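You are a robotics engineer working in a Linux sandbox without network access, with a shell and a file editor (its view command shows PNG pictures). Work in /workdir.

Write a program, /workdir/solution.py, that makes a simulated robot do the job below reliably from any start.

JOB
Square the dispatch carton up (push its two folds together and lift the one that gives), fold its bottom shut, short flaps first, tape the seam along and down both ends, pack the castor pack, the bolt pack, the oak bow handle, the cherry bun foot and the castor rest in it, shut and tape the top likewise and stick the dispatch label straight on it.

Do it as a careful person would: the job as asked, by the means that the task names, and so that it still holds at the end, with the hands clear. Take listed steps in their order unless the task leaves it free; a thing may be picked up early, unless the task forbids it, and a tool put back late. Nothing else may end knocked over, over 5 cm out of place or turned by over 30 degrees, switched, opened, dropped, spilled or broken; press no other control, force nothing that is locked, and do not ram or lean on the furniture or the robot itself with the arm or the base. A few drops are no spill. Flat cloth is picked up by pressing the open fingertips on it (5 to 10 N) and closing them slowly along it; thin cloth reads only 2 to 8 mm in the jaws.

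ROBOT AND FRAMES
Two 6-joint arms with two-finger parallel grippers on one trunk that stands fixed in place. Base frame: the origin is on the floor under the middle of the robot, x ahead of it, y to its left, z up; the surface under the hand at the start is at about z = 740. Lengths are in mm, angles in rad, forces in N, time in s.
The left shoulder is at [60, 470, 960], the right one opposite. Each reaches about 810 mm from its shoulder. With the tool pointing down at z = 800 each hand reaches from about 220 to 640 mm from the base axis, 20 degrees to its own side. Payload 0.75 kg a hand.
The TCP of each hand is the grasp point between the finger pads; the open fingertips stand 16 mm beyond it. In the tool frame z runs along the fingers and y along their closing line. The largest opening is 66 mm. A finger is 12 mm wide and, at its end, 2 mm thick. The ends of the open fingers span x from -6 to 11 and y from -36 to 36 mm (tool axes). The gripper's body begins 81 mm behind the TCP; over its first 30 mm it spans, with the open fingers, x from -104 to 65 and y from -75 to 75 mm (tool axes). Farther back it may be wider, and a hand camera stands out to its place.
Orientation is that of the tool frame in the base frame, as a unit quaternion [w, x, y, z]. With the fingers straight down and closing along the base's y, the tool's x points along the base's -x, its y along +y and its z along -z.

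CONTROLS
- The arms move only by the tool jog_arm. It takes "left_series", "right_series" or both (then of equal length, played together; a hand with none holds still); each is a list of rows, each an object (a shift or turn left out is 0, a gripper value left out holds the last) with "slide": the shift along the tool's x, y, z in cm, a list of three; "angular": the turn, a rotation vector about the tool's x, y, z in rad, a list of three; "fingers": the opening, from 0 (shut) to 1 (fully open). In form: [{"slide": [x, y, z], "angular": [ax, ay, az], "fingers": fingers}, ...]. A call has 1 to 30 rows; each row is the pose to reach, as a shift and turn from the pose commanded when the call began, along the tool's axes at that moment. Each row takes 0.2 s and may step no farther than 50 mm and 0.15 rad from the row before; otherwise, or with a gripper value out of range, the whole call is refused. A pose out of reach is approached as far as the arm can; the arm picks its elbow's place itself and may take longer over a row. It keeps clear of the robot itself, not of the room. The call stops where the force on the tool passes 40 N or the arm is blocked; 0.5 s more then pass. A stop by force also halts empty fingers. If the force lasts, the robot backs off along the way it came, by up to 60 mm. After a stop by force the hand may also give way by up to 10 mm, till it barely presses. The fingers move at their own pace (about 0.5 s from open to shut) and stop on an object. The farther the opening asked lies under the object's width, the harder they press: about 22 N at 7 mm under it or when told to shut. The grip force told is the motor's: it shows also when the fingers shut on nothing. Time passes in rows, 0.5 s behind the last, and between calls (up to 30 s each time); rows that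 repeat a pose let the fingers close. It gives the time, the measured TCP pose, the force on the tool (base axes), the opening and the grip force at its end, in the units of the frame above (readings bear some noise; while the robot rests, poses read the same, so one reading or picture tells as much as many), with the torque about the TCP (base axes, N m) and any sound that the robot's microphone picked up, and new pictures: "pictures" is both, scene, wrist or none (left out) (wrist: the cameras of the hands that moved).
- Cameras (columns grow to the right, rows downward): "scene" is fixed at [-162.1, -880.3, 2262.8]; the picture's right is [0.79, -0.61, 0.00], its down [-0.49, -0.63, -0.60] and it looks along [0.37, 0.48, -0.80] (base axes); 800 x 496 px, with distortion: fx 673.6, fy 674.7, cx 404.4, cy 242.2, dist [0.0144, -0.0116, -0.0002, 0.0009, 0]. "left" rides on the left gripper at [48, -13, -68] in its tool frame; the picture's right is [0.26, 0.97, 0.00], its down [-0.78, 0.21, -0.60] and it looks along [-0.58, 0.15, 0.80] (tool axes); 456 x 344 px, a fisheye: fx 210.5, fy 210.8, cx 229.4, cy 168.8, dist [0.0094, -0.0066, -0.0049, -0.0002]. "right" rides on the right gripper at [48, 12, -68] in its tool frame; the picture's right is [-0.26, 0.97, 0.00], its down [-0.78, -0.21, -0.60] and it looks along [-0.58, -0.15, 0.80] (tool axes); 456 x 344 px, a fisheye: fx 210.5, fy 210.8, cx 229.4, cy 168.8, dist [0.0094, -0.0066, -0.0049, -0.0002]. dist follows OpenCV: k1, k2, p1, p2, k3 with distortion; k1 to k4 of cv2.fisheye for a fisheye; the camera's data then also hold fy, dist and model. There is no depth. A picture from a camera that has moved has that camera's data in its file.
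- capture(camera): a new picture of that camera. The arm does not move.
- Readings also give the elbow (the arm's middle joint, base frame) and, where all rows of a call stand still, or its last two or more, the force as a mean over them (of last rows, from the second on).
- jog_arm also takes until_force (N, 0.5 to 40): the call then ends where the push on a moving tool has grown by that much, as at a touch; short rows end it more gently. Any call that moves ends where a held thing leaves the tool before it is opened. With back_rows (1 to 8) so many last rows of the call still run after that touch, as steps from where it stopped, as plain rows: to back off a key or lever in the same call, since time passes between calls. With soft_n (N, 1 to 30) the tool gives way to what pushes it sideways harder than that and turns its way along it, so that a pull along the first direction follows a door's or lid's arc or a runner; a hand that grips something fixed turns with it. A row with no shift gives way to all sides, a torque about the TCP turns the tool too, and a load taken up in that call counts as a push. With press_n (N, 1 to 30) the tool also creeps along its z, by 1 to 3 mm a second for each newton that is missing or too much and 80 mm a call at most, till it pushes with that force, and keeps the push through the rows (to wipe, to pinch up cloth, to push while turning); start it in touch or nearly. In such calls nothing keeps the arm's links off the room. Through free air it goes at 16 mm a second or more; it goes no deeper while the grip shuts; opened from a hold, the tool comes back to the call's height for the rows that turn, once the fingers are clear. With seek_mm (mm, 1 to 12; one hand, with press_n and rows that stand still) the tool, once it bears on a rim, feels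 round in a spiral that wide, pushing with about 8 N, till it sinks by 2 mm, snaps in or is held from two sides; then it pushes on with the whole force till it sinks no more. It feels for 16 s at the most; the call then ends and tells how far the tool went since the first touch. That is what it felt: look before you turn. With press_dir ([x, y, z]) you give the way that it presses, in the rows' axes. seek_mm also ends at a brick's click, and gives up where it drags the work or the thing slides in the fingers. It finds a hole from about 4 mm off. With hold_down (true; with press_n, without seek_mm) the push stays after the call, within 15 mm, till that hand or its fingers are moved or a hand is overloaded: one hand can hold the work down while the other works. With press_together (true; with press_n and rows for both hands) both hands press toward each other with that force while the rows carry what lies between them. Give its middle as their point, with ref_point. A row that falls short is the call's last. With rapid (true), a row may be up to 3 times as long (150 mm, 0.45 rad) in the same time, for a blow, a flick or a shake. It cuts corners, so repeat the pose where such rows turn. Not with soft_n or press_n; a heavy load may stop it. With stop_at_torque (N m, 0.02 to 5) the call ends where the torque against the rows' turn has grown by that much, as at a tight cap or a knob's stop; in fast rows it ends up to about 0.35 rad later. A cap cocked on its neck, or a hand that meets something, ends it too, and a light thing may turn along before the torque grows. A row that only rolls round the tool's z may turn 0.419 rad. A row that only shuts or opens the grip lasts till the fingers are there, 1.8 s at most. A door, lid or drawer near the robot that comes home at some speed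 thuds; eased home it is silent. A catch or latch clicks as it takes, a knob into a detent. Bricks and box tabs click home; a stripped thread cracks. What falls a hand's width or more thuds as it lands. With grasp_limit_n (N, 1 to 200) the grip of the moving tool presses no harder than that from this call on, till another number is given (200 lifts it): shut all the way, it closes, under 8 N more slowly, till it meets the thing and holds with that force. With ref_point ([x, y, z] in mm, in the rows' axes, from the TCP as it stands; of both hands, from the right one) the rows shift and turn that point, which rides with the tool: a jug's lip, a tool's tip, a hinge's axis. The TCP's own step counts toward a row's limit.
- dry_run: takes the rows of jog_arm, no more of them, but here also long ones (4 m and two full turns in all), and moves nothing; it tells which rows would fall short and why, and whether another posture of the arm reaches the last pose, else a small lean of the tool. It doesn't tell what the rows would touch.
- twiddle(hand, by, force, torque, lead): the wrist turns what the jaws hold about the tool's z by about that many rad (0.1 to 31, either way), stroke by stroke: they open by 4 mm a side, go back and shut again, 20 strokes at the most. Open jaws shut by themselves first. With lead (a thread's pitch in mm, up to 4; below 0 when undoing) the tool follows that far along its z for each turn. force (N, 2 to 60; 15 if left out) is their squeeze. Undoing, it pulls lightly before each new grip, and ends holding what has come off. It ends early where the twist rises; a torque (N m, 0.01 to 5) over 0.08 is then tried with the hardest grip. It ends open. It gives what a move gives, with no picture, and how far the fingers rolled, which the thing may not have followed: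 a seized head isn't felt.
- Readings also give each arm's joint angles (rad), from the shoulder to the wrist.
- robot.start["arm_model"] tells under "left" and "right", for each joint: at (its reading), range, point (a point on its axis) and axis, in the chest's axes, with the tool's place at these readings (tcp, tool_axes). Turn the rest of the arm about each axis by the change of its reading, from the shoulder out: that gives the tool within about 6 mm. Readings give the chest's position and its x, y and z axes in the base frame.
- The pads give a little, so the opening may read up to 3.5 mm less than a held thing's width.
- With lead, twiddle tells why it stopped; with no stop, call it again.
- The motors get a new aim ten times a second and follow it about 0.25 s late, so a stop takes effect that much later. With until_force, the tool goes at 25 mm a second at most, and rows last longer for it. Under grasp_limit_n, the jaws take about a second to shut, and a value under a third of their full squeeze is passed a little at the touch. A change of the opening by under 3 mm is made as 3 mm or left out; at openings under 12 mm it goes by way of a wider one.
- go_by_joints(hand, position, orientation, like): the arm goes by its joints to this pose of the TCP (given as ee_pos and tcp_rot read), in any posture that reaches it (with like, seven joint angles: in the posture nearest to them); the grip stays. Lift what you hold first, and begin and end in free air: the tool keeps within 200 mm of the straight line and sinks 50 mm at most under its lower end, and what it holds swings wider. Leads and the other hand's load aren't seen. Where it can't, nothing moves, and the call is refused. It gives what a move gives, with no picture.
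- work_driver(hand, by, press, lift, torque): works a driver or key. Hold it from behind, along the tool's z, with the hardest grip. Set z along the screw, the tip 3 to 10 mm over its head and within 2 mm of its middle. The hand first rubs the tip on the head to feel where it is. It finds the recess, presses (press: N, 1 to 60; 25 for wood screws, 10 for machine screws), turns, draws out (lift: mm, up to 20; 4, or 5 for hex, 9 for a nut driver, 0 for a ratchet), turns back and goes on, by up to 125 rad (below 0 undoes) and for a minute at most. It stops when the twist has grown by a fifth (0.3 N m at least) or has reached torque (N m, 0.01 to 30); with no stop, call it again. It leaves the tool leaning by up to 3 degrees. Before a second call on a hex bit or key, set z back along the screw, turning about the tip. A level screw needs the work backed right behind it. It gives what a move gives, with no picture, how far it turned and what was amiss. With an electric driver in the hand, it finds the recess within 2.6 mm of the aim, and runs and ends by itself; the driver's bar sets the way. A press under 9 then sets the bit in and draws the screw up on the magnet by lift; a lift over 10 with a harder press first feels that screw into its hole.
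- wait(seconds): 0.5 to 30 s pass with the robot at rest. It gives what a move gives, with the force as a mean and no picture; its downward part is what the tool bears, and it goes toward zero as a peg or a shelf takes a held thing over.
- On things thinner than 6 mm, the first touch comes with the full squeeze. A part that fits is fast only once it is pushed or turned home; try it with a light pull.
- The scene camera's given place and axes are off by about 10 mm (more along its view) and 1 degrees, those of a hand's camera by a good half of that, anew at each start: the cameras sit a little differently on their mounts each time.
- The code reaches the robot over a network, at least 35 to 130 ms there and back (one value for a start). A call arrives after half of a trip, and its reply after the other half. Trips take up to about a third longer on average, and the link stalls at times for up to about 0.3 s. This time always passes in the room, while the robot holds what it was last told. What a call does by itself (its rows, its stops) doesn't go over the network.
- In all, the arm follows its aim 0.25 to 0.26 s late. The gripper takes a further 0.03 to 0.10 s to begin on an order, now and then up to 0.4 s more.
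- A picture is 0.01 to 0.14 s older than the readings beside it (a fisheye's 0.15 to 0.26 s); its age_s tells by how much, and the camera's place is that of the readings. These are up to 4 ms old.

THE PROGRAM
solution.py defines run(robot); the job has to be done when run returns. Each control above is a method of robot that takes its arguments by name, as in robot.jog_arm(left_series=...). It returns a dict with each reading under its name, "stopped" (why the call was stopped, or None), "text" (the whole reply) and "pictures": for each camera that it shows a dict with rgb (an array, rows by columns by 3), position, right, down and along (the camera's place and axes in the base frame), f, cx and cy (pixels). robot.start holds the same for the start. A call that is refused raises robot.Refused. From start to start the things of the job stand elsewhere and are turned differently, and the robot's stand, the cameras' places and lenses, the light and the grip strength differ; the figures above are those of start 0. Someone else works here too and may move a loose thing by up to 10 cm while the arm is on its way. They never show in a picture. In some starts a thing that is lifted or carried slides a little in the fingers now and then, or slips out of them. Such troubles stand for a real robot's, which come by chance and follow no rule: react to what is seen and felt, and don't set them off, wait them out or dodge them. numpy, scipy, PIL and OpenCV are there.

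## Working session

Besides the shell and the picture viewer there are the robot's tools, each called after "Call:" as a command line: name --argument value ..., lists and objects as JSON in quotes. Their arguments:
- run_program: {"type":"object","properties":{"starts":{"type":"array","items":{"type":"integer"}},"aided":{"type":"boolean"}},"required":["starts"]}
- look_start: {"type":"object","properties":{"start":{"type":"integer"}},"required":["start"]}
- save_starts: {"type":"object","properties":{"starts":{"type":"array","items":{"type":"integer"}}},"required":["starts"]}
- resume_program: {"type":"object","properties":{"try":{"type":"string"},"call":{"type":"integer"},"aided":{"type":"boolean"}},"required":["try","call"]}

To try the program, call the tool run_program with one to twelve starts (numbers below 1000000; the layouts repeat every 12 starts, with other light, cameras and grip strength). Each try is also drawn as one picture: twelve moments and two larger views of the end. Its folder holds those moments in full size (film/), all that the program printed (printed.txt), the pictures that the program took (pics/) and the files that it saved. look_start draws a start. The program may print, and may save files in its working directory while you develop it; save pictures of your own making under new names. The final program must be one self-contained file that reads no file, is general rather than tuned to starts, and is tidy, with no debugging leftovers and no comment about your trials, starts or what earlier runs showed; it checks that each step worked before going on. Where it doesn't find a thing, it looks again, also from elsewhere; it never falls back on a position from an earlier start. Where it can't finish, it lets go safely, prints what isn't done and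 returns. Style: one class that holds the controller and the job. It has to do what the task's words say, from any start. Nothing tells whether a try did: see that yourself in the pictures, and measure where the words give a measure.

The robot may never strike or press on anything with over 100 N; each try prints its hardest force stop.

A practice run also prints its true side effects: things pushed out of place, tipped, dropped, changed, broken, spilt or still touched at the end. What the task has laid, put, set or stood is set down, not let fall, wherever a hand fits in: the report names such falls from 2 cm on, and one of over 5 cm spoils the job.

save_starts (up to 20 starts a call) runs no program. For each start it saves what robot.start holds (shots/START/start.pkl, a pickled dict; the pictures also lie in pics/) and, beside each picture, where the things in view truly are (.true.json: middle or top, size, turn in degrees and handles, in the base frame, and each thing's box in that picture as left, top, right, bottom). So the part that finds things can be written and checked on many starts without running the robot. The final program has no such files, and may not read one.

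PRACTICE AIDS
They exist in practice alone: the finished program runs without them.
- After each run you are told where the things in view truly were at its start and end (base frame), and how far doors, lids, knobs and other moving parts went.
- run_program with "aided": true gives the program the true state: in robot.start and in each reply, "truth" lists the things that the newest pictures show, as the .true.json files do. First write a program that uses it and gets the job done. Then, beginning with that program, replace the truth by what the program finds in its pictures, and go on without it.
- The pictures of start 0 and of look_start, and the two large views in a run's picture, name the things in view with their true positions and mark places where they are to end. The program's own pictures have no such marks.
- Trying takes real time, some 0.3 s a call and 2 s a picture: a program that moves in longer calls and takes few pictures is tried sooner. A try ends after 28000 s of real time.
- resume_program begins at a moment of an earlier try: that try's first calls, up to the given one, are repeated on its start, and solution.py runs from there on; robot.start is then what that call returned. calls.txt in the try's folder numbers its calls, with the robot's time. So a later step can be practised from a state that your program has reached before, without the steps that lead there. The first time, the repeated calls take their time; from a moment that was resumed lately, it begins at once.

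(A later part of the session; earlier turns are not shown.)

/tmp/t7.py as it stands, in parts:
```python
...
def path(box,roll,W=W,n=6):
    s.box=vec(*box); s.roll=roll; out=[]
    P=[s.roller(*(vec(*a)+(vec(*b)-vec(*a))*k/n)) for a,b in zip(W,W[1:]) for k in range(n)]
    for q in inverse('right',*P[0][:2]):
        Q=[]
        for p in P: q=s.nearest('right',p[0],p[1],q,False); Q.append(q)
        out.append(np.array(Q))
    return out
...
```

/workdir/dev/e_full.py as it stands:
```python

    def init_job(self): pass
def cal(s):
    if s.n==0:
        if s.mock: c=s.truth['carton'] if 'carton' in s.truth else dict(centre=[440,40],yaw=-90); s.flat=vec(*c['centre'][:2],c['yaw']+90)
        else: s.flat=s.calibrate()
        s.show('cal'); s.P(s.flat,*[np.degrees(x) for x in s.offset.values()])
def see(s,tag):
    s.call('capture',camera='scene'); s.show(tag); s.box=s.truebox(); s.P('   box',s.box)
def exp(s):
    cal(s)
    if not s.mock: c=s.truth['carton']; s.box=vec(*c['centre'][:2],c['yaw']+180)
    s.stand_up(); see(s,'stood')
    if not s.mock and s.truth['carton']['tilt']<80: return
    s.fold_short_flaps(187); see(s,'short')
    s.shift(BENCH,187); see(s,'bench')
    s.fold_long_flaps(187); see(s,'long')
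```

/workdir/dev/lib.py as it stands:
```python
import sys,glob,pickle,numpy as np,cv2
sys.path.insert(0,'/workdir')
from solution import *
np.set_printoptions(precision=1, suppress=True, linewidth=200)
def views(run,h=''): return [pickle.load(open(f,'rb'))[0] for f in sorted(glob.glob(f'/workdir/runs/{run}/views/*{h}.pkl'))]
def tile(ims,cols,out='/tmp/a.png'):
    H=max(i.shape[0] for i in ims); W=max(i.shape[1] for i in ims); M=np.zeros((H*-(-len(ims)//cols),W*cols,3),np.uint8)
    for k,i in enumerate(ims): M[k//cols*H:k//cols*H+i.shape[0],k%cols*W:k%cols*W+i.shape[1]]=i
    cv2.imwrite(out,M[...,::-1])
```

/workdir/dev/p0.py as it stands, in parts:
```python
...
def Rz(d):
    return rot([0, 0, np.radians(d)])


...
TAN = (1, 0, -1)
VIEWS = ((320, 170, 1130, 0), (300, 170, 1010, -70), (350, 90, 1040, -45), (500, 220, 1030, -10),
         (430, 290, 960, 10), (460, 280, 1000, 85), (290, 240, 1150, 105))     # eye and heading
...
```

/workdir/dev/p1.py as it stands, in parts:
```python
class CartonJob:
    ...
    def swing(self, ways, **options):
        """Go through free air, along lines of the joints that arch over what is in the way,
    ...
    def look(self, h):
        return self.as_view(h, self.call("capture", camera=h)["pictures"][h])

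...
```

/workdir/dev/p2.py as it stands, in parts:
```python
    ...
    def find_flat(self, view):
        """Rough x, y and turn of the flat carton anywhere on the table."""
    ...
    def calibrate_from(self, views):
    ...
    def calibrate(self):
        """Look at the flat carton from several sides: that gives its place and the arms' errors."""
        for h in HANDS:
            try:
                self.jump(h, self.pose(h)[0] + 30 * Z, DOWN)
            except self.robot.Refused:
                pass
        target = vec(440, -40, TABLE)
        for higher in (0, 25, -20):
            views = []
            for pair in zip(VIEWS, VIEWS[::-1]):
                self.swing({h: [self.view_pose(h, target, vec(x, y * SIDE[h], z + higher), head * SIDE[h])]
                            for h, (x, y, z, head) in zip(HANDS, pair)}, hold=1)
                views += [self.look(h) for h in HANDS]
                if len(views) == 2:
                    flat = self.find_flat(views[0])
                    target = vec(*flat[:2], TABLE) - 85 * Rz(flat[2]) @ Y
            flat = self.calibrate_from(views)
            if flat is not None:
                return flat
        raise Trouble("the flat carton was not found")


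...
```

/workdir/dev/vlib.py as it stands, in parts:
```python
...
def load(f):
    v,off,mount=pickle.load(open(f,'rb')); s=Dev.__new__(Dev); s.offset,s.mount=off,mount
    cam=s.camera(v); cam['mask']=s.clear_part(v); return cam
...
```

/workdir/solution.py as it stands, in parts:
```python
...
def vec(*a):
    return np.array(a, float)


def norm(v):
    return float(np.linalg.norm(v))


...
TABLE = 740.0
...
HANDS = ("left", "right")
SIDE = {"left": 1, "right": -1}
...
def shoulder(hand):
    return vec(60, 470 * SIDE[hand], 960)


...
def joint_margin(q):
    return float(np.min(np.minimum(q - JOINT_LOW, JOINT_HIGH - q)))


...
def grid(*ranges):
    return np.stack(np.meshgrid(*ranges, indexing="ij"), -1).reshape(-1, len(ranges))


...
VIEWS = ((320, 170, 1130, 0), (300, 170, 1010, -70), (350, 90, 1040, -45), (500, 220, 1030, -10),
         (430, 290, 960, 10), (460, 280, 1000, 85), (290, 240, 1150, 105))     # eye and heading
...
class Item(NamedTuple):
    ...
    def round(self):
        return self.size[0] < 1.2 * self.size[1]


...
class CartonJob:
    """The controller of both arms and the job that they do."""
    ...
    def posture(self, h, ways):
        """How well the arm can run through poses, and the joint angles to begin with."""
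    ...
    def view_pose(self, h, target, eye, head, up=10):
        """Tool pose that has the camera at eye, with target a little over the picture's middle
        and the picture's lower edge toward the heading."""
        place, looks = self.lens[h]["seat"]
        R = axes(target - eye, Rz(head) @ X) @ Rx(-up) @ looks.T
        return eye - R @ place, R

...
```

```bash
cd /workdir && cat dev/p7.py dev/p8.py dev/e0.py dev/e.py dev/zdev.py dev/mock.py dev/mall dev/lg dev/mk.sh
```

```text
    # ------------------------------------------------------------ the label

    def find_label(self):
        spot = self.find_thing("label", label_solids, WHITE, ((540, -500), (660, -460), (420, -530), (560, -390)))
        eye = vec(min(spot[0] - 70, 620), spot[1], 1010)
        cams = self.peek(vec(*spot[:2], LABEL_HEIGHT), {"right": eye}, 18)
        closer, share = self.locate(cams, label_solids, spot, WHITE, 30, 0)
        self.P('   near', closer, share)
        return closer if share > 0.65 else spot

    @staticmethod
    def peeling(spot, roll):
        """The way to pinch the end of the label that sticks out of its feeder, and to peel it off."""
        ahead, R = Rz(spot[2]) @ X, leaning(spot[2], 62, roll)
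        tip = vec(*spot[:2], LABEL_HEIGHT) - (LABEL[0] / 2 - PINCH) * ahead
        return [at_tip(tip + along * ahead + up * Z, R, opening) for along, up, opening in (
            (-45, 70, 36), (-35, 7, 36), (0, 4, 36), (4, 16, 0), (50, 85, 0), (50, 150, 0))]

    def laying(self, roll):
        """The way to lay the label down from its free end on, and to draw the fingers off it."""
        return [self.finger((along, LABEL_ACROSS, self.rim + up), leaning(0, 58, roll), opening)
                for along, up, opening in ((-12, 100, 0), (-12, 68, 0), (-25, 51, 0), (-35, 32, 0),
                                           (-41, 11, 0), (-43, 11, 9), (-85, 16, 9), (-100, 70, 9))]

    def take_label(self):
        h, spot = "right", self.find_label()
        roll = max((90, -90), key=lambda roll: min(
            self.posture(h, way)[0] for way in (self.peeling(spot, roll), self.laying(roll))))
        ways = self.peeling(spot, roll)
        self.swing({h: ways})
        self.move({h: ways[1:2]}, step=20)
        self.make_up(h, (1, 1, 1))
        self.move({h: ways[2:3]}, step=10)
        self.grip({h: 0}, 4); LB(self, 'shut')
        self.move({h: ways[3:]}, step=10)
        self.trim[h] = np.zeros(6)
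        return roll

    def stick_label(self, roll):
        def dab(along, up=0, push=0, opening=0):
            return self.finger((along, LABEL_ACROSS, self.rim + 5 + up), leaning(180, 36), opening, (0, 0, -push))

        def dabs(spots, opening):
            return [dab(along, *way, opening) for along in spots for way in ((12, 0), (0, 0), (0, 8), (0, 0), (12, 0))]

        ways = self.laying(roll)
        self.swing({"right": ways, "left": [dab(90, 90), dab(30), dab(-45)]})
        self.make_up("right", (1, 1, 1)); LB(self, 'over')
        self.move({"right": ways[1:5]}, step=10); LB(self, 'lay')
        self.move({"left": [dab(40, 25)]}, step=20)
        self.make_up("left")
        self.move({"left": dabs((45, 25), 0) + [dab(5, 15), dab(5), dab(5, 0, 8)]}, step=12); LB(self, 'pressed')
        self.grip({"right": 9}); LB(self, 'open')
        self.move({"right": ways[5:]}, step=10); LB(self, 'off')
        self.look('left')
        self.move({"left": dabs((5, -15, -32, -48), 0)[3:]}, step=12); LB(self, 'wiped')
        self.move({"left": dabs((-48, -24, 0, 24, 48), 54) + [dab(60, 90, 0, 54)]}, step=12); LB(self, 'wiped')
        self.trim = {h: np.zeros(6) for h in HANDS}

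    # ------------------------------------------------------------ the job

    def shut(self):
        """Fold the upper end of the standing carton shut, short flaps first."""
        self.fold_short_flaps()
        self.find_box()
        self.shift(BENCH)
        self.fold_long_flaps()

    def seal(self):
        self.take_gun()
        self.find_box(["left"])
        self.tape()
        self.put_gun_back()
        self.find_box()

    def turn_over(self):
        self.shift(MIDDLE)
        self.tumble()
        self.tumble()

    def label(self):
        roll = self.take_label()
        self.find_box(["left"])
        self.stick_label(roll)
        self.find_box()

    def init_job(self): pass
    def showgun(s,tag): G(s,tag,False)
    def showfit(s,cams,model,best):
        if s.mock: return
        s.P('   fit',s.n,best[0],'q%.2f'%best[1],'err',best[0][:3]-s.truebox() if 'carton' in s.T() and any(k+' wall' in s.T() for k in('left','right','back')) else None,*[fit([c],model,best[0],TAN,vec(30,30,10,.1))[0][:3]-best[0][:3] for c in cams if len(cams)>1])
def see(s,tag):
    s.call('capture',camera='scene'); s.show(tag)
def G(s,tag,pic=True):
    h='right'
    if pic: s.call('capture',camera='scene')
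    g=s.truth.get('red tape gun',dict(centre=(0,0,0),handles=[(1,1,1)])); p,R=s.pose(h); c=R.T@(vec(*g['centre'])-p); k=R.T@(vec(*g['handles'][0])-p)
    tb=s.tb
    d=c-k; u=unit(d*vec(1,0,1)); tw=np.degrees(np.arctan2(-d[1],norm(d[[0,2]])))-10.8
    ut=u*cosd(tw)-Y*sind(tw); vt=-Y*cosd(tw)-u*sind(tw); rt=k+236*ut-33*vt
    s.snap(); B=Rz(-s.box[2]); m=B@(p+R@s.gun[0]-vec(*s.box[:2],TABLE+s.rim)) if hasattr(s,'gun') else ''
    s.P(s.n,tag,'g%.0f tw%.1f'%(np.degrees(np.arctan2(u[0],u[2])),tw),'true',(Rz(-tb[2])@(vec(*g['handles'][0])+R@(rt-k)-vec(*tb[:2],TABLE+s.rim))).round(),'model',np.round(m) if len(m) else '','F',B@s.force(h))
    if s.mock: u=vec(sind(67),0,cosd(67)); rt=180*u+33*Y
    return rt, np.column_stack([u,-Y,np.cross(u,-Y)])
def IT(s):
    try: b=s.truebox()
    except Exception: return 'no box'
    S=Rz(b[2]); return ' | '.join(f"{n.split()[-1][0]+n[0]} {(S.T@(vec(*t['centre'])-vec(*b[:2],TABLE))).round().astype(int).tolist()} y{wrap(t['yaw']-b[2],180):.0f} t{t['tilt']}" for n,t in s.T().items() if n in [i.name for i in ITEMS] and norm(vec(*t['centre'][:2])-s.box[:2])<150)
def LB(s,tag,pic=True):
    if pic: s.call('capture',camera='scene')
    t=s.T().get('label'); b=s.tb; B=Rz(-s.box[2]); o=vec(*s.box[:2],TABLE+s.rim)
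    s.P(s.n,tag,*[f'{h[0]} {(B@(s.tip(h)-o)).round()} F{(B@s.force(h)).round()}' for h in HANDS],'label',t and ((Rz(-b[2])@(vec(*t['centre'])-vec(*b[:2],TABLE+s.rim))).round(),round(wrap(t['yaw']+90-b[2],180)),t['tilt']))
def exp(s):
    s.square_up(); s.tumble(); s.shut(); s.seal(); s.turn_over(); s.pack(); s.find_box(); s.shut(); s.seal(); s.label()

import pickle, os, sys, traceback, time
np.set_printoptions(precision=1, suppress=True, linewidth=200)
GUNS={k:(t['centre'][0]-38,t['centre'][1]-18,t['yaw']) for k,t in pickle.load(open('/workdir/dev/guns.pkl','rb')).items()}
class Dev(CartonJob):
    mock=property(lambda s:type(s.robot).__name__=='Mock')
    def T(s): return {k:t for k,t in s.truth.items() if t['t']==s.now['t']}
    def ang(s):
        T=s.T(); return next((T[k]['now'] if k!='back wall' else 180-T[k]['now'] for k in('left wall','right wall','back wall') if k in T),-1)
    def __init__(s,robot):
        s.n=0; s.f=open('log.txt','w'); s.rec=[]; s.quiet=False; s.vn=0; s.robot=robot; s.now=dict(robot.start); s.truth={}
        if s.now['t']>0:
            sn=[pickle.load(open(f,'rb')) for f in open('/workdir/dev/resume.txt').read().split()[-6:][::-1]]
            d=lambda x:abs(x[0]['t']-s.now['t'])+sum(norm(vec(*x[0][h+'_ee_pos'])-s.now[h+'_ee_pos']) for h in HANDS)
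            sn=min(sn,key=d); s.contact={h:np.zeros(3) for h in HANDS}; s.rack=0.; s.spots={}; s.__dict__.update({k:v for k,v in sn[1].items() if k not in('rim','bulk')}); s.P('resumed',s.n,round(d(sn),1))
        else: super().__init__(robot)
        s.upd(robot.start)
    def upd(s,r):
        for t in r.get('truth') or []:
            k=t['name'].replace('dispatch ','').replace('carton ',''); o=s.truth.get(k)
            if o and 'now' not in t and k!='inside' and s.now['t']-o['t']<9 and norm(vec(*t['centre'])-o['centre'])>12 and min(norm(s.pose(h)[0]-c) for h in HANDS for c in (t['centre'],o['centre']))>(260 if k=='carton' else 110) and not(k in[i.name for i in ITEMS] and norm(vec(*t['centre'][:2])-s.box[:2])<150): s.P('  MOVED',s.n,k,o['centre'],t['centre'])
            s.truth[k]=dict(t,t=s.now['t'])
    def joints(s,h): return s.plan[h] if s.mock and h in s.plan else super().joints(h)
    def fit_box(s,*a,**k): return True if s.mock else super().fit_box(*a,**k)
    def fit_item(s,cams,item,x,*a):
        if not s.mock:
            r=super().fit_item(cams,item,x,*a); t=s.T().get(item.name)
            if t and r[1]>.55 and len(cams)==1: s.P('   item',s.n,item.name[:8],r[0],'q%.2f'%r[1],'err',r[0][:2]-t['centre'][:2],'%.1f'%wrap(r[0][2]-t['yaw'],180))
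            return r
        t=s.truth[item.name]; return s.__dict__.get('pulled',{}).get(item.name,vec(*t['centre'][:2],t['yaw'])),1
    def locate(s,cams,model,x,*a):
        if not s.mock: return super().locate(cams,model,x,*a)
        if model is gun_solids: return vec(*GUNS.get(s.layout,(450,-360,0))),1
        if model is flat_solids: return x,1
        t=s.truth['label']; return vec(*t['centre'][:2],t['yaw']+90),1
    layout=property(lambda s:s.robot.layout)
    def calibrate(s):
        if not s.mock:
            f=super().calibrate(); s.P('cal',f,*[np.degrees(x) for x in s.offset.values()]); return f
        b=s.truth['front bottom flap']; a=wrap(heading(b['axis'])-90,180); return vec(*(vec(*b['centre'])+Rz(a)@X*94)[:2],a)
    @property
    def tb(s):
        try: s._tb=s.truebox()
        except Exception: pass
        return s.__dict__.get('_tb',s.box)
    def pull_closer(s,item,spot,far):
        super().pull_closer(item,spot,far); s.__dict__.setdefault('pulled',{})[item.name]=spot+np.r_[unit(shoulder('left')[:2]-spot[:2])*far,0]
    def width(s,h): return max(30,super().width(h)) if s.mock and len(s.carried[h]) else super().width(h)
    def truebox(s):
        if s.mock: return s.box
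        T=s.T(); c=vec(*T['carton']['centre'][:2]); a=Rz(T['carton']['yaw'])@X; hd=s.box[2]+wrap(heading(a)-s.box[2],180); n=(Rz(hd)@Y)[:2]
        w=[vec(*T[k]['centre'][:2]) for k in('left wall','right wall','back wall') if k in T]
        n=n*np.sign((w[0]-c)@n); m=c+87*n
        if 'back wall' in T: m=(c+T['back wall']['centre'][:2])/2
        return vec(*(m+s.gauge),hd)
    gauge=vec(0,0)
    def snap(s):
        if s.mock: return
        d={k:v for k,v in s.__dict__.items() if k not in('robot','f','rec','now') and not callable(v)}
        os.makedirs('snaps',exist_ok=True); pickle.dump(({k:v for k,v in s.now.items() if k!='pictures'},d),open('snaps/%d.pkl'%s.n,'wb'))
    def P(s,*a): print(*a,file=s.f,flush=True)
    def call(s,name,**a):
        r=super().call(name,**a); s.n+=1; s.upd(r); s.rec.append({k:v for k,v in r.items() if k!='pictures'})
        extra=[l for l in r['text'].split('\n') if l and not l.startswith(('left_','right_','t:','chest')) and 'joints allow' not in l and 'stops so far' not in l]
        if extra and name!='capture': s.P('  >>',s.n,' | '.join(extra)[:150])
        return r
    def as_view(s,h,pic):
        v=super().as_view(h,pic); v['truth']={k:t for k,t in s.truth.items() if t['t']==s.now['t']}; v['n']=s.n
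        os.makedirs('views',exist_ok=True); pickle.dump((v,s.offset,s.mount),open('views/%03d_%s.pkl'%(s.n,h[0]),'wb'))
        return v
    def tr(s):
        T={k:t for k,t in s.truth.items() if t['t']==s.now['t']}; o=''
        if 'carton' in T: c=T['carton']; o+=f"C{c['centre']} y{c['yaw']} t{c['tilt']} "
        o+='a=%.1f '%s.ang()
        for k,t in sorted(T.items()):
            if 'now' in t and 'wall' not in k and abs(t['now'])>2: o+=''.join(w[0]+(w[1] if w in('back','bottom') else '') for w in k.split()[:2])+f"={t['now']:.0f} "
        return o.replace('.0','')
    def show(s,tag='',hs=()):
        o=f'[{s.n}] {tag} t={s.now["t"]:.1f} '+s.tr()
        for h in hs:
            h={'l':'left','r':'right'}[h[0]]
            p,R=s.pose(h); c,C=s.goal[h][:2]
            o+=f'\n    {h[0]} p={p} e={p-c} re={np.degrees(rotvec(R@C.T))} F={s.force(h)} g={s.width(h)}'
        s.P(o); s.snap()
    def play(s,*a,**k):
        ok=super().play(*a,**k)
        if s.mock: s.P('  mock',s.n,*[f'{h[0]}:{np.degrees(s.plan[h]).round().astype(int).tolist()} m{np.degrees(joint_margin(s.plan[h])):.0f}' for h in a[0]])
        if ok: s.rec[-1]['cmd']=dict(s.sent)
        s.snap()
        return ok
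def logged(name):
    f=getattr(Dev,name)
    def g(s,*a,**k):
        r=f(s,*a,**k); s.show(name); return r
    setattr(Dev,name,g)
for name in 'square_up tumble shift fold_short_flaps fold_long_flaps seal pack label'.split(): logged(name)
def run(robot):
    s=Dev(robot); t=time.time()
    try: exp(s)
    except Exception: s.P('Traceback',*[f'{f.name}:{f.lineno}' for f in traceback.extract_tb(sys.exc_info()[2])],repr(sys.exc_info()[1]))
    s.P('real %.0f s, sim %.0f s'%(time.time()-t,s.now['t'])); pickle.dump(s.rec,open('rec.pkl','wb'))
"""mock.py START | mock.py RUNDIR CALL : kinematics only"""
import sys,os,pickle,json,glob,numpy as np
sys.path.insert(0,'/workdir'); import solution as S
from scipy.spatial.transform import Rotation as Rot
class Refused(Exception): pass
class Mock:
    mock=True; Refused=Refused
    def __init__(s,a):
        k=a[0] if len(a)==1 else str(int(a[0].rstrip('/').split('start')[-1].split('_')[0])%12)
        s.layout=int(k); s.start=pickle.load(open(f'/workdir/shots/{k}/start.pkl','rb')); s.pics=s.start['pictures']
        s.start['truth']=list({t['name']:t for f in glob.glob(f'/workdir/shots/{k}/pics/*.true.json') for t in json.load(open(f))['things']}.values())
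        s.cmd={}; s.seat={}
        for h in S.HANDS:
            p,R=s.pose(h); c=s.pics[h]; s.seat[h]=(R.T@(c['position']-p),R.T@np.array([c['right'],c['down'],c['along']]).T)
        if len(a)>1: f=f'{a[0]}/snaps/{a[1]}.pkl'; open('/workdir/dev/resume.txt','a').write(f+'\n'); sn=pickle.load(open(f,'rb')); s.start={**sn[0],'pictures':{}}
        s.now=dict(s.start); s.cmd={h:s.pose(h) for h in S.HANDS}
        if len(a)>1: s.cmd=dict(sn[1]['sent'])
    def pose(s,h):
        w,x,y,z=s.start[h+'_tcp_rot']; return np.array(s.start[h+'_ee_pos']),Rot.from_quat([x,y,z,w]).as_matrix()
    def put(s,h,p,R,q=None):
        q=S.CartonJob.nearest(h,p,R,np.delete(np.array(s.now[h+'_joint angles']),2) if q is None else q,False)
        x,y,z,w=Rot.from_matrix(R).as_quat(); s.now.update({h+'_ee_pos':list(p),h+'_tcp_rot':[w,x,y,z],h+'_joint angles':list(np.insert(q,2,0))})
    def out(s,dt,**k): s.now['t']+=dt; return {**s.now,'stopped':None,'text':'','pictures':{},**k}
    def jog_arm(s,**a):
        for h in S.HANDS:
            rows=a.get(h+'_series')
            if not rows: continue
            assert len(rows)<=30; n=len(rows); p0,R0=last=s.cmd[h]
            for r in rows:
                p,R=p0+R0@np.array(r['slide'])*10,R0@S.rot(r['angular'])
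                assert S.norm(p-last[0])<=50 and S.norm(S.rotvec(R@last[1].T))<=.15; last=p,R; s.put(h,p,R); s.now[h+'_grip_width']=r['fingers']*66
            s.cmd[h]=last
        return s.out(.2*n+.6)
    def go_by_joints(s,hand,position,orientation,like):
        w,x,y,z=orientation; s.cmd[hand]=np.array(position),Rot.from_quat([x,y,z,w]).as_matrix(); s.put(hand,*s.cmd[hand],np.delete(np.array(like),2)); return s.out(2)
    def wait(s,seconds): return s.out(seconds)
    def capture(s,camera):
        c=dict(s.pics[camera])
        if camera in s.cmd:
            p,R=s.cmd[camera]; c['position']=p+R@s.seat[camera][0]; c['right'],c['down'],c['along']=(R@s.seat[camera][1]).T
        return {'stopped':None,'text':'','pictures':{camera:c}}
a=[os.path.abspath(sys.argv[1]),sys.argv[2]] if len(sys.argv)>2 else sys.argv[1:]
m=Mock(a); os.makedirs('/tmp/mock',exist_ok=True); os.chdir('/tmp/mock'); S.run(m)
t=open('log.txt').read(); print(t[t.index('Traceback'):] if 'Traceback' in t else t.split('\n')[-2])
#!/bin/bash
cd /workdir; for k in ${@:-0 1 2 3 4 5 6 7 8 9 10 11}; do echo -n "$k "; python3 dev/mock.py $k | head -1; done
#!/bin/bash
d=${1:-$(/workdir/dev/L)}; sed 's/a=89\.. //; s/[a-z]*bo=90 //g; s/\[ */[/g; s/  */ /g; s/\. / /g; s/\.\]/]/g' $d/log.txt | cut -c1-260
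#!/bin/bash
cd /workdir/dev; cat p?.py e0.py ${1:-e.py} zdev.py > ../solution.py; python3 -m py_compile ../solution.py && echo ok
```

```bash
cd /workdir && cat > /tmp/v.py <<'E'
import sys,pickle,numpy as np
sys.path.insert(0,'/workdir'); import solution as S
from solution import *
class R: pass
r=R(); r.start=pickle.load(open('shots/0/start.pkl','rb'))
s=CartonJob(r)
for v in VIEWS+((470,230,1030,-10),(480,260,1030,-10),(460,220,1030,-10),(490,260,1010,-10)):
    o=[]
    for hi in (0,25,-20):
        w=9; d=0
        for h in HANDS:
            for tx,ty in grid([360,440,520],[-100,-40,10]):
                p,Rr=s.view_pose(h,vec(tx,ty,TABLE),vec(v[0],v[1]*SIDE[h],v[2]+hi),v[3]*SIDE[h])
                m,q=s.posture(h,[(p,Rr)])
                w=min(w,joint_margin(q) if q is not None else -9); d=max(d,norm(p-200*Rr[:,2]-shoulder(h)))
        o.append((round(w,2),round(d)))
    print(v,o)
E
python3 /tmp/v.py; grep -n "VIEWS" -A3 dev/core.py dev/lib.py dev/e_full.py 2>/dev/null | head -20
```

```text
(320, 170, 1130, 0) [(0.43, 527), (0.33, 541), (0.5, 516)]
(300, 170, 1010, -70) [(0.8, 477), (0.7, 489), (0.86, 468)]
(350, 90, 1040, -45) [(-9, 606), (-9, 613), (0.04, 600)]
(500, 220, 1030, -10) [(-9, 634), (-9, 639), (-9, 631)]
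(430, 290, 960, 10) [(0.46, 508), (0.43, 510), (0.46, 507)]
(460, 280, 1000, 85) [(0.67, 426), (0.74, 433), (0.61, 426)]
(290, 240, 1150, 105) [(0.76, 329), (0.83, 350), (0.71, 312)]
(470, 230, 1030, -10) [(-0.02, 598), (-0.11, 604), (0.03, 595)]
(480, 260, 1030, -10) [(-0.02, 595), (-0.09, 601), (0.03, 591)]
(460, 220, 1030, -10) [(0.04, 593), (-0.04, 599), (0.09, 589)]
(490, 260, 1010, -10) [(-0.08, 602), (-9, 607), (-0.04, 600)]
```

```bash
cd /workdir && sed -i 's/(350, 90, 1040, -45), (500, 220, 1030, -10)/(340, 120, 1030, -50), (470, 260, 1020, 5)/' dev/p0.py && sh dev/mk.sh && python3 /tmp/v.py | head -7
```

```text
ok
(320, 170, 1130, 0) [(0.43, 527), (0.33, 541), (0.5, 516)]
(300, 170, 1010, -70) [(0.8, 477), (0.7, 489), (0.86, 468)]
(340, 120, 1030, -50) [(0.31, 568), (0.21, 577), (0.37, 562)]
(470, 260, 1020, 5) [(0.14, 574), (0.09, 579), (0.16, 571)]
(430, 290, 960, 10) [(0.46, 508), (0.43, 510), (0.46, 507)]
(460, 280, 1000, 85) [(0.67, 426), (0.74, 433), (0.61, 426)]
(290, 240, 1150, 105) [(0.76, 329), (0.83, 350), (0.71, 312)]
```

```bash
cd /workdir && python3 - <<'E'
import re
t=open('dev/p2.py').read()
old=t[t.index("                self.swing({h: [self.view_pose(h, target, vec(x, y * SIDE"):t.index("                if len(views) == 2:")]
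new='''                ways = {h: [self.view_pose(h, target, vec(x, y * SIDE[h], z + higher), head * SIDE[h])]
                        for h, (x, y, z, head) in zip(HANDS, pair)}
                self.swing({h: way for h, way in ways.items() if self.posture(h, way)[0] > -0.2}, hold=1)
                views += [self.look(h) for h in HANDS]
'''
t=t.replace(old,new); open('dev/p2.py','w').write(t)
E
grep -n "def calibrate" -B1 -A22 dev/p2.py | tail -26; head -5 dev/p2.py
```

```text
94-            return None
95-        return flat
96-
97:    def calibrate(self):
98-        """Look at the flat carton from several sides: that gives its place and the arms' errors."""
99-        for h in HANDS:
100-            try:
101-                self.jump(h, self.pose(h)[0] + 30 * Z, DOWN)
102-            except self.robot.Refused:
103-                pass
104-        target = vec(440, -40, TABLE)
105-        for higher in (0, 25, -20):
106-            views = []
107-            for pair in zip(VIEWS, VIEWS[::-1]):
108-                ways = {h: [self.view_pose(h, target, vec(x, y * SIDE[h], z + higher), head * SIDE[h])]
109-                        for h, (x, y, z, head) in zip(HANDS, pair)}
110-                self.swing({h: way for h, way in ways.items() if self.posture(h, way)[0] > -0.2}, hold=1)
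111-                views += [self.look(h) for h in HANDS]
112-                if len(views) == 2:
113-                    flat = self.find_flat(views[0])
114-                    target = vec(*flat[:2], TABLE) - 85 * Rz(flat[2]) @ Y
115-            flat = self.calibrate_from(views)
116-            if flat is not None:
117-                return flat
118-        raise Trouble("the flat carton was not found")
119-
    def seat(self, view, mount=None):
        """The camera in its tool's frame."""
        cam = dict(view, p=view["seat"][0], R=view["seat"][1])
        return nudged(cam, self.mount[view["hand"]] if mount is None else mount)
```

```bash
cd /workdir && python3 - <<'E'
t=open('dev/p2.py').read()
old=t[t.index("                ways = {h: [self.view_pose(h, target, vec(x, y * SIDE"):t.index("            flat = self.calibrate_from(views)")]
new='''                self.swing({h: [self.view_pose(h, target, vec(x, y * SIDE[h], z + higher), head * SIDE[h])]
                            for h, (x, y, z, head) in zip(HANDS, pair)}, hold=1)
                views += [self.look(h) for h in HANDS]
                if len(views) == 2:
                    flat = self.find_flat(views[0])
                    target[:2] = np.clip(flat[:2] - 85 * Rz(flat[2])[:2, 1], (360, -100), (520, 10))
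'''
t=t.replace(old,new); open('dev/p2.py','w').write(t)
E
sh dev/mk.sh && dev/mall 1 3
```

```text
ok
1 real 8 s, sim 632 s
3 real 8 s, sim 613 s
```

Call:
run_program --starts '[1,3,5,7]' --aided true

```text
start 1: the program ran to its end; ended at 126 s after 72 calls; force stops 1, the hardest at 40 N; side effects: none; picture: runs/071_start1/film.png
truly, at the start (base frame, mm): dispatch carton middle [424.0, 24.0, 742.0], turned -74.0 degrees; castor pack middle [605.0, 327.0, 757.0], turned 137.0 degrees; dispatch carton inside top [381.0, 11.0, 828.0], turned -74.0 degrees; bolt pack middle [493.0, 248.0, 755.0], turned 21.0 degrees; oak bow handle middle [442.0, 413.0, 755.0], turned 50.0 degrees; cherry bun foot middle [310.0, 375.0, 759.0], turned -11.0 degrees; castor rest middle [387.0, 275.0, 749.0], turned 28.0 degrees; dispatch label middle [418.0, -533.0, 815.0], turned -76.0 degrees; dispatch carton front bottom flap middle [334.0, -3.0, 742.0], turned to 0.0 degrees (shut 90.0, open 0.0); dispatch carton back bottom flap middle [382.0, -166.0, 752.0], turned to 0.0 degrees (shut 90.0, open 0.0); dispatch carton left bottom flap middle [328.0, 32.0, 749.0], turned to 0.0 degrees (shut 90.0, open 0.0); dispatch carton back wall middle [472.0, -139.0, 752.0], turned to 178.0 degrees (shut 90.0, open 0.0); dispatch carton left wall middle [414.0, 58.0, 749.0], turned to 2.0 degrees (shut 90.0, open 0.0); dispatch carton front top flap middle [514.0, 50.0, 742.0], turned to 0.0 degrees (shut 90.0, open 0.0); dispatch carton left top flap middle [500.0, 83.0, 749.0], turned to 0.0 degrees (shut 90.0, open 0.0); dispatch carton back top flap middle [562.0, -112.0, 752.0], turned to 0.0 degrees (shut 90.0, open 0.0)
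truly, at the end (base frame, mm): dispatch carton middle [430.0, 59.0, 742.0], turned -92.0 degrees; castor pack middle [605.0, 327.0, 757.0], turned 137.0 degrees; dispatch carton inside top [385.0, 60.0, 828.0], turned -92.0 degrees; bolt pack middle [493.0, 248.0, 755.0], turned 21.0 degrees; oak bow handle middle [442.0, 413.0, 755.0], turned 50.0 degrees; cherry bun foot middle [310.0, 375.0, 759.0], turned -11.0 degrees; castor rest middle [387.0, 275.0, 749.0], turned 28.0 degrees; dispatch label middle [418.0, -533.0, 815.0], turned -76.0 degrees; dispatch carton left bottom flap middle [341.0, 100.0, 768.0], turned to 0.0 degrees (shut 90.0, open 0.0); dispatch carton back bottom flap middle [330.0, -102.0, 790.0], turned to 0.1 degrees (shut 90.0, open 0.0); dispatch carton left wall middle [431.0, 97.0, 768.0], turned to 15.3 degrees (shut 90.0, open 0.0); dispatch carton right bottom flap middle [333.0, -141.0, 764.0], turned to -0.0 degrees (shut 90.0, open 0.0); dispatch carton back wall middle [424.0, -105.0, 790.0], turned to 164.7 degrees (shut 90.0, open 0.0); dispatch carton front bottom flap middle [336.0, 62.0, 742.0], turned to 0.9 degrees (shut 90.0, open 0.0); dispatch carton right wall middle [422.0, -144.0, 764.0], turned to 15.3 degrees (shut 90.0, open 0.0); dispatch carton left top flap middle [521.0, 94.0, 768.0], turned to 0.0 degrees (shut 90.0, open 0.0)
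truly, parts that move: dispatch carton front bottom flap turns from 90 (shut) to 0 (open) degrees: 0 at the start, 0 to 0.9 on the way, 0.9 at the end; dispatch carton back bottom flap turns from 90 (shut) to 0 (open) degrees: 0 at the start, 0 to 0.1 on the way, 0.1 at the end; dispatch carton left bottom flap turns from 90 (shut) to 0 (open) degrees: 0 at the start, 0 to 0 on the way, 0 at the end; dispatch carton back wall turns from 90 (shut) to 0 (open) degrees: 178 at the start, 123.3 to 178 on the way, 164.7 at the end; dispatch carton left wall turns from 90 (shut) to 0 (open) degrees: 2 at the start, 2 to 56.7 on the way, 15.3 at the end; dispatch carton front top flap turns from 90 (shut) to 0 (open) degrees: 0 at the start, 0 to 0.8 on the way, 0.8 at the end; dispatch carton left top flap turns from 90 (shut) to 0 (open) degrees: 0 at the start, 0 to 0 on the way, 0 at the end; dispatch carton back top flap turns from 90 (shut) to 0 (open) degrees: 0 at the start, 0 to 0.5 on the way, 0.5 at the end

start 3: the program ran to its end; ended at 254 s after 122 calls; force stops 0; side effects: spares gun is still touched; picture: runs/071_start3/film.png
truly, at the start (base frame, mm): dispatch carton middle [491.0, 16.0, 742.0], turned -111.0 degrees; castor pack middle [646.0, 286.0, 757.0], turned -155.0 degrees; dispatch carton inside top [449.0, 32.0, 828.0], turned -111.0 degrees; bolt pack middle [469.0, 292.0, 755.0], turned 47.0 degrees; oak bow handle middle [533.0, 409.0, 755.0], turned 169.0 degrees; cherry bun foot middle [372.0, 220.0, 759.0], turned -95.0 degrees; castor rest middle [377.0, 318.0, 749.0], turned 26.0 degrees; dispatch label middle [580.0, -527.0, 815.0], turned -94.0 degrees; dispatch carton back bottom flap middle [342.0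, -108.0, 752.0], turned to 0.0 degrees (shut 90.0, open 0.0); dispatch carton back wall middle [429.0, -142.0, 752.0], turned to 178.0 degrees (shut 90.0, open 0.0); dispatch carton front bottom flap middle [403.0, 50.0, 742.0], turned to 0.0 degrees (shut 90.0, open 0.0); dispatch carton back top flap middle [517.0, -176.0, 752.0], turned to 0.0 degrees (shut 90.0, open 0.0); dispatch carton left bottom flap middle [420.0, 81.0, 749.0], turned to 0.0 degrees (shut 90.0, open 0.0); dispatch carton left wall middle [503.0, 49.0, 749.0], turned to 2.0 degrees (shut 90.0, open 0.0); dispatch carton front top flap middle [578.0, -18.0, 742.0], turned to 0.0 degrees (shut 90.0, open 0.0); dispatch carton left top flap middle [587.0, 16.0, 749.0], turned to 0.0 degrees (shut 90.0, open 0.0)
truly, at the end (base frame, mm): dispatch carton middle [358.0, -150.0, 876.0], turned -45.0 degrees; castor pack middle [646.0, 286.0, 757.0], turned -155.0 degrees; bolt pack middle [469.0, 292.0, 755.0], turned 47.0 degrees; oak bow handle middle [533.0, 409.0, 755.0], turned 169.0 degrees; cherry bun foot middle [372.0, 220.0, 759.0], turned -95.0 degrees; castor rest middle [377.0, 318.0, 749.0], turned 26.0 degrees; dispatch label middle [580.0, -527.0, 815.0], turned -94.0 degrees; red tape gun middle [254.0, 66.0, 1101.0], turned -59.0 degrees; dispatch carton back bottom flap middle [446.0, -55.0, 927.0], turned to 90.3 degrees (shut 90.0, open 0.0); dispatch carton left bottom flap middle [363.0, -31.0, 923.0], turned to 90.3 degrees (shut 90.0, open 0.0); dispatch carton front bottom flap middle [388.0, -120.0, 927.0], turned to 90.2 degrees (shut 90.0, open 0.0); dispatch carton back wall middle [477.0, -24.0, 876.0], turned to 88.4 degrees (shut 90.0, open 0.0); dispatch carton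 right bottom flap middle [472.0, -144.0, 923.0], turned to 90.2 degrees (shut 90.0, open 0.0); dispatch carton left wall middle [331.0, -1.0, 876.0], turned to 91.6 degrees (shut 90.0, open 0.0); dispatch carton back top flap middle [476.0, -25.0, 783.0], turned to 1.0 degrees (shut 90.0, open 0.0); dispatch carton left top flap middle [331.0, -1.0, 787.0], turned to -0.0 degrees (shut 90.0, open 0.0)
truly, parts that move: dispatch carton back bottom flap turns from 90 (shut) to 0 (open) degrees: 0 at the start, -1.5 to 90.4 on the way, 90.3 at the end; dispatch carton back wall turns from 90 (shut) to 0 (open) degrees: 178 at the start, 45 to 178 on the way, 88.4 at the end; dispatch carton front bottom flap turns from 90 (shut) to 0 (open) degrees: 0 at the start, -1.4 to 90.4 on the way, 90.2 at the end; dispatch carton back top flap turns from 90 (shut) to 0 (open) degrees: 0 at the start, -2 to 2.4 on the way, 1 at the end; dispatch carton left bottom flap turns from 90 (shut) to 0 (open) degrees: 0 at the start, 0 to 148.2 on the way, 90.3 at the end; dispatch carton left wall turns from 90 (shut) to 0 (open) degrees: 2 at the start, 2 to 135 on the way, 91.6 at the end; dispatch carton front top flap turns from 90 (shut) to 0 (open) degrees: 0 at the start, 0 to 6.9 on the way, 2 at the end; dispatch carton left top flap turns from 90 (shut) to 0 (open) degrees: 0 at the start, 0 to 0 on the way, -0 at the end

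start 5: the program ran to its end; ended at 122 s after 77 calls; force stops 0; side effects: none; picture: runs/071_start5/film.png
truly, at the start (base frame, mm): dispatch carton middle [445.0, 53.0, 742.0], turned -92.0 degrees; castor pack middle [416.0, 231.0, 757.0], turned 28.0 degrees; dispatch carton inside top [401.0, 55.0, 828.0], turned -92.0 degrees; bolt pack middle [571.0, 263.0, 755.0], turned 15.0 degrees; oak bow handle middle [515.0, 415.0, 755.0], turned -36.0 degrees; cherry bun foot middle [645.0, 377.0, 759.0], turned -87.0 degrees; castor rest middle [375.0, 312.0, 749.0], turned -89.0 degrees; dispatch label middle [630.0, -521.0, 815.0], turned -92.0 degrees; dispatch carton back bottom flap middle [344.0, -113.0, 752.0], turned to 0.0 degrees (shut 90.0, open 0.0); dispatch carton front bottom flap middle [352.0, 57.0, 742.0], turned to 0.0 degrees (shut 90.0, open 0.0); dispatch carton left bottom flap middle [357.0, 92.0, 749.0], turned to 0.0 degrees (shut 90.0, open 0.0); dispatch carton back wall middle [438.0, -117.0, 752.0], turned to 178.0 degrees (shut 90.0, open 0.0); dispatch carton left wall middle [447.0, 88.0, 749.0], turned to 2.0 degrees (shut 90.0, open 0.0); dispatch carton back top flap middle [532.0, -121.0, 752.0], turned to 0.0 degrees (shut 90.0, open 0.0); dispatch carton front top flap middle [539.0, 49.0, 742.0], turned to 0.0 degrees (shut 90.0, open 0.0); dispatch carton left top flap middle [537.0, 84.0, 749.0], turned to 0.0 degrees (shut 90.0, open 0.0)
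truly, at the end (base frame, mm): dispatch carton middle [396.0, 38.0, 742.0], turned -128.0 degrees; castor pack middle [415.0, 265.0, 757.0], turned 0.0 degrees; dispatch carton inside top [361.0, 66.0, 828.0], turned -128.0 degrees; bolt pack middle [571.0, 263.0, 755.0], turned 15.0 degrees; oak bow handle middle [515.0, 415.0, 755.0], turned -36.0 degrees; cherry bun foot middle [645.0, 377.0, 759.0], turned -87.0 degrees; castor rest middle [375.0, 312.0, 749.0], turned -89.0 degrees; dispatch label middle [630.0, -521.0, 815.0], turned -92.0 degrees; dispatch carton back top flap middle [364.0, -153.0, 752.0], turned to -0.3 degrees (shut 90.0, open 0.0); dispatch carton left bottom flap middle [348.0, 122.0, 749.0], turned to 0.1 degrees (shut 90.0, open 0.0); dispatch carton left wall middle [418.0, 66.0, 749.0], turned to 2.0 degrees (shut 90.0, open 0.0); dispatch carton back wall middle [291.0, -95.0, 752.0], turned to 178.0 degrees (shut 90.0, open 0.0); dispatch carton front bottom flap middle [323.0, 97.0, 742.0], turned to 0.3 degrees (shut 90.0, open 0.0); dispatch carton front top flap middle [470.0, -20.0, 742.0], turned to 0.1 degrees (shut 90.0, open 0.0); dispatch carton left top flap middle [488.0, 10.0, 748.0], turned to 0.3 degrees (shut 90.0, open 0.0); red tape gun middle [510.0, -318.0, 769.0], turned 3.0 degrees
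truly, parts that move: dispatch carton back bottom flap turns from 90 (shut) to 0 (open) degrees: 0 at the start, 0 to 0 on the way, 0 at the end; dispatch carton front bottom flap turns from 90 (shut) to 0 (open) degrees: 0 at the start, 0 to 0.3 on the way, 0.3 at the end; dispatch carton left bottom flap turns from 90 (shut) to 0 (open) degrees: 0 at the start, 0 to 0.3 on the way, 0.1 at the end; dispatch carton back wall turns from 90 (shut) to 0 (open) degrees: 178 at the start, 176.9 to 178 on the way, 178 at the end; dispatch carton left wall turns from 90 (shut) to 0 (open) degrees: 2 at the start, 2 to 3.1 on the way, 2 at the end; dispatch carton back top flap turns from 90 (shut) to 0 (open) degrees: 0 at the start, -0.3 to 0 on the way, -0.3 at the end; dispatch carton front top flap turns from 90 (shut) to 0 (open) degrees: 0 at the start, 0 to 0.1 on the way, 0.1 at the end; dispatch carton left top flap turns from 90 (shut) to 0 (open) degrees: 0 at the start, 0 to 0.3 on the way, 0.3 at the end

start 7: the program ran to its end; ended at 99 s after 56 calls; force stops 1, the hardest at 43 N; side effects: none; picture: runs/071_start7/film.png
truly, at the start (base frame, mm): dispatch carton middle [386.0, 64.0, 742.0], turned -89.0 degrees; castor pack middle [464.0, 357.0, 757.0], turned 163.0 degrees; dispatch carton inside top [342.0, 64.0, 828.0], turned -89.0 degrees; bolt pack middle [363.0, 249.0, 755.0], turned 115.0 degrees; oak bow handle middle [298.0, 413.0, 755.0], turned -171.0 degrees; cherry bun foot middle [489.0, 244.0, 759.0], turned -170.0 degrees; castor rest middle [571.0, 243.0, 749.0], turned 67.0 degrees; dispatch label middle [606.0, -395.0, 815.0], turned -95.0 degrees; dispatch carton back wall middle [389.0, -105.0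, 752.0], turned to 178.0 degrees (shut 90.0, open 0.0); dispatch carton back bottom flap middle [295.0, -107.0, 752.0], turned to 0.0 degrees (shut 90.0, open 0.0); dispatch carton front bottom flap middle [292.0, 63.0, 742.0], turned to 0.0 degrees (shut 90.0, open 0.0); dispatch carton left wall middle [386.0, 100.0, 749.0], turned to 2.0 degrees (shut 90.0, open 0.0); dispatch carton left bottom flap middle [296.0, 98.0, 749.0], turned to 0.0 degrees (shut 90.0, open 0.0); dispatch carton back top flap middle [482.0, -104.0, 752.0], turned to 0.0 degrees (shut 90.0, open 0.0); dispatch carton front top flap middle [480.0, 66.0, 742.0], turned to 0.0 degrees (shut 90.0, open 0.0); dispatch carton left top flap middle [476.0, 101.0, 749.0], turned to 0.0 degrees (shut 90.0, open 0.0)
truly, at the end (base frame, mm): dispatch carton middle [390.0, 82.0, 742.0], turned -91.0 degrees; castor pack middle [464.0, 357.0, 757.0], turned 163.0 degrees; dispatch carton inside top [345.0, 83.0, 828.0], turned -91.0 degrees; bolt pack middle [357.0, 318.0, 755.0], turned 118.0 degrees; oak bow handle middle [298.0, 413.0, 755.0], turned -171.0 degrees; cherry bun foot middle [489.0, 244.0, 759.0], turned -170.0 degrees; castor rest middle [571.0, 243.0, 749.0], turned 67.0 degrees; dispatch label middle [606.0, -395.0, 815.0], turned -95.0 degrees; dispatch carton left bottom flap middle [300.0, 122.0, 769.0], turned to 0.0 degrees (shut 90.0, open 0.0); dispatch carton back bottom flap middle [293.0, -80.0, 793.0], turned to 0.1 degrees (shut 90.0, open 0.0); dispatch carton left wall middle [390.0, 121.0, 769.0], turned to 16.2 degrees (shut 90.0, open 0.0); dispatch carton back wall middle [387.0, -81.0, 793.0], turned to 163.8 degrees (shut 90.0, open 0.0); dispatch carton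 right bottom flap middle [296.0, -119.0, 765.0], turned to -0.0 degrees (shut 90.0, open 0.0); dispatch carton right wall middle [386.0, -120.0, 766.0], turned to 16.2 degrees (shut 90.0, open 0.0); dispatch carton front bottom flap middle [296.0, 83.0, 742.0], turned to 0.7 degrees (shut 90.0, open 0.0); red tape gun middle [392.0, -321.0, 769.0], turned -9.0 degrees
truly, parts that move: dispatch carton back wall turns from 90 (shut) to 0 (open) degrees: 178 at the start, 123.2 to 178 on the way, 163.8 at the end; dispatch carton back bottom flap turns from 90 (shut) to 0 (open) degrees: 0 at the start, 0 to 0.1 on the way, 0.1 at the end; dispatch carton front bottom flap turns from 90 (shut) to 0 (open) degrees: 0 at the start, 0 to 0.9 on the way, 0.7 at the end; dispatch carton left wall turns from 90 (shut) to 0 (open) degrees: 2 at the start, 2 to 56.8 on the way, 16.2 at the end; dispatch carton left bottom flap turns from 90 (shut) to 0 (open) degrees: 0 at the start, 0 to 0 on the way, 0 at the end; dispatch carton back top flap turns from 90 (shut) to 0 (open) degrees: 0 at the start, 0 to 0.1 on the way, 0.1 at the end; dispatch carton front top flap turns from 90 (shut) to 0 (open) degrees: 0 at the start, 0 to 0 on the way, 0 at the end; dispatch carton left top flap turns from 90 (shut) to 0 (open) degrees: 0 at the start, 0 to 0 on the way, 0 at the end
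```

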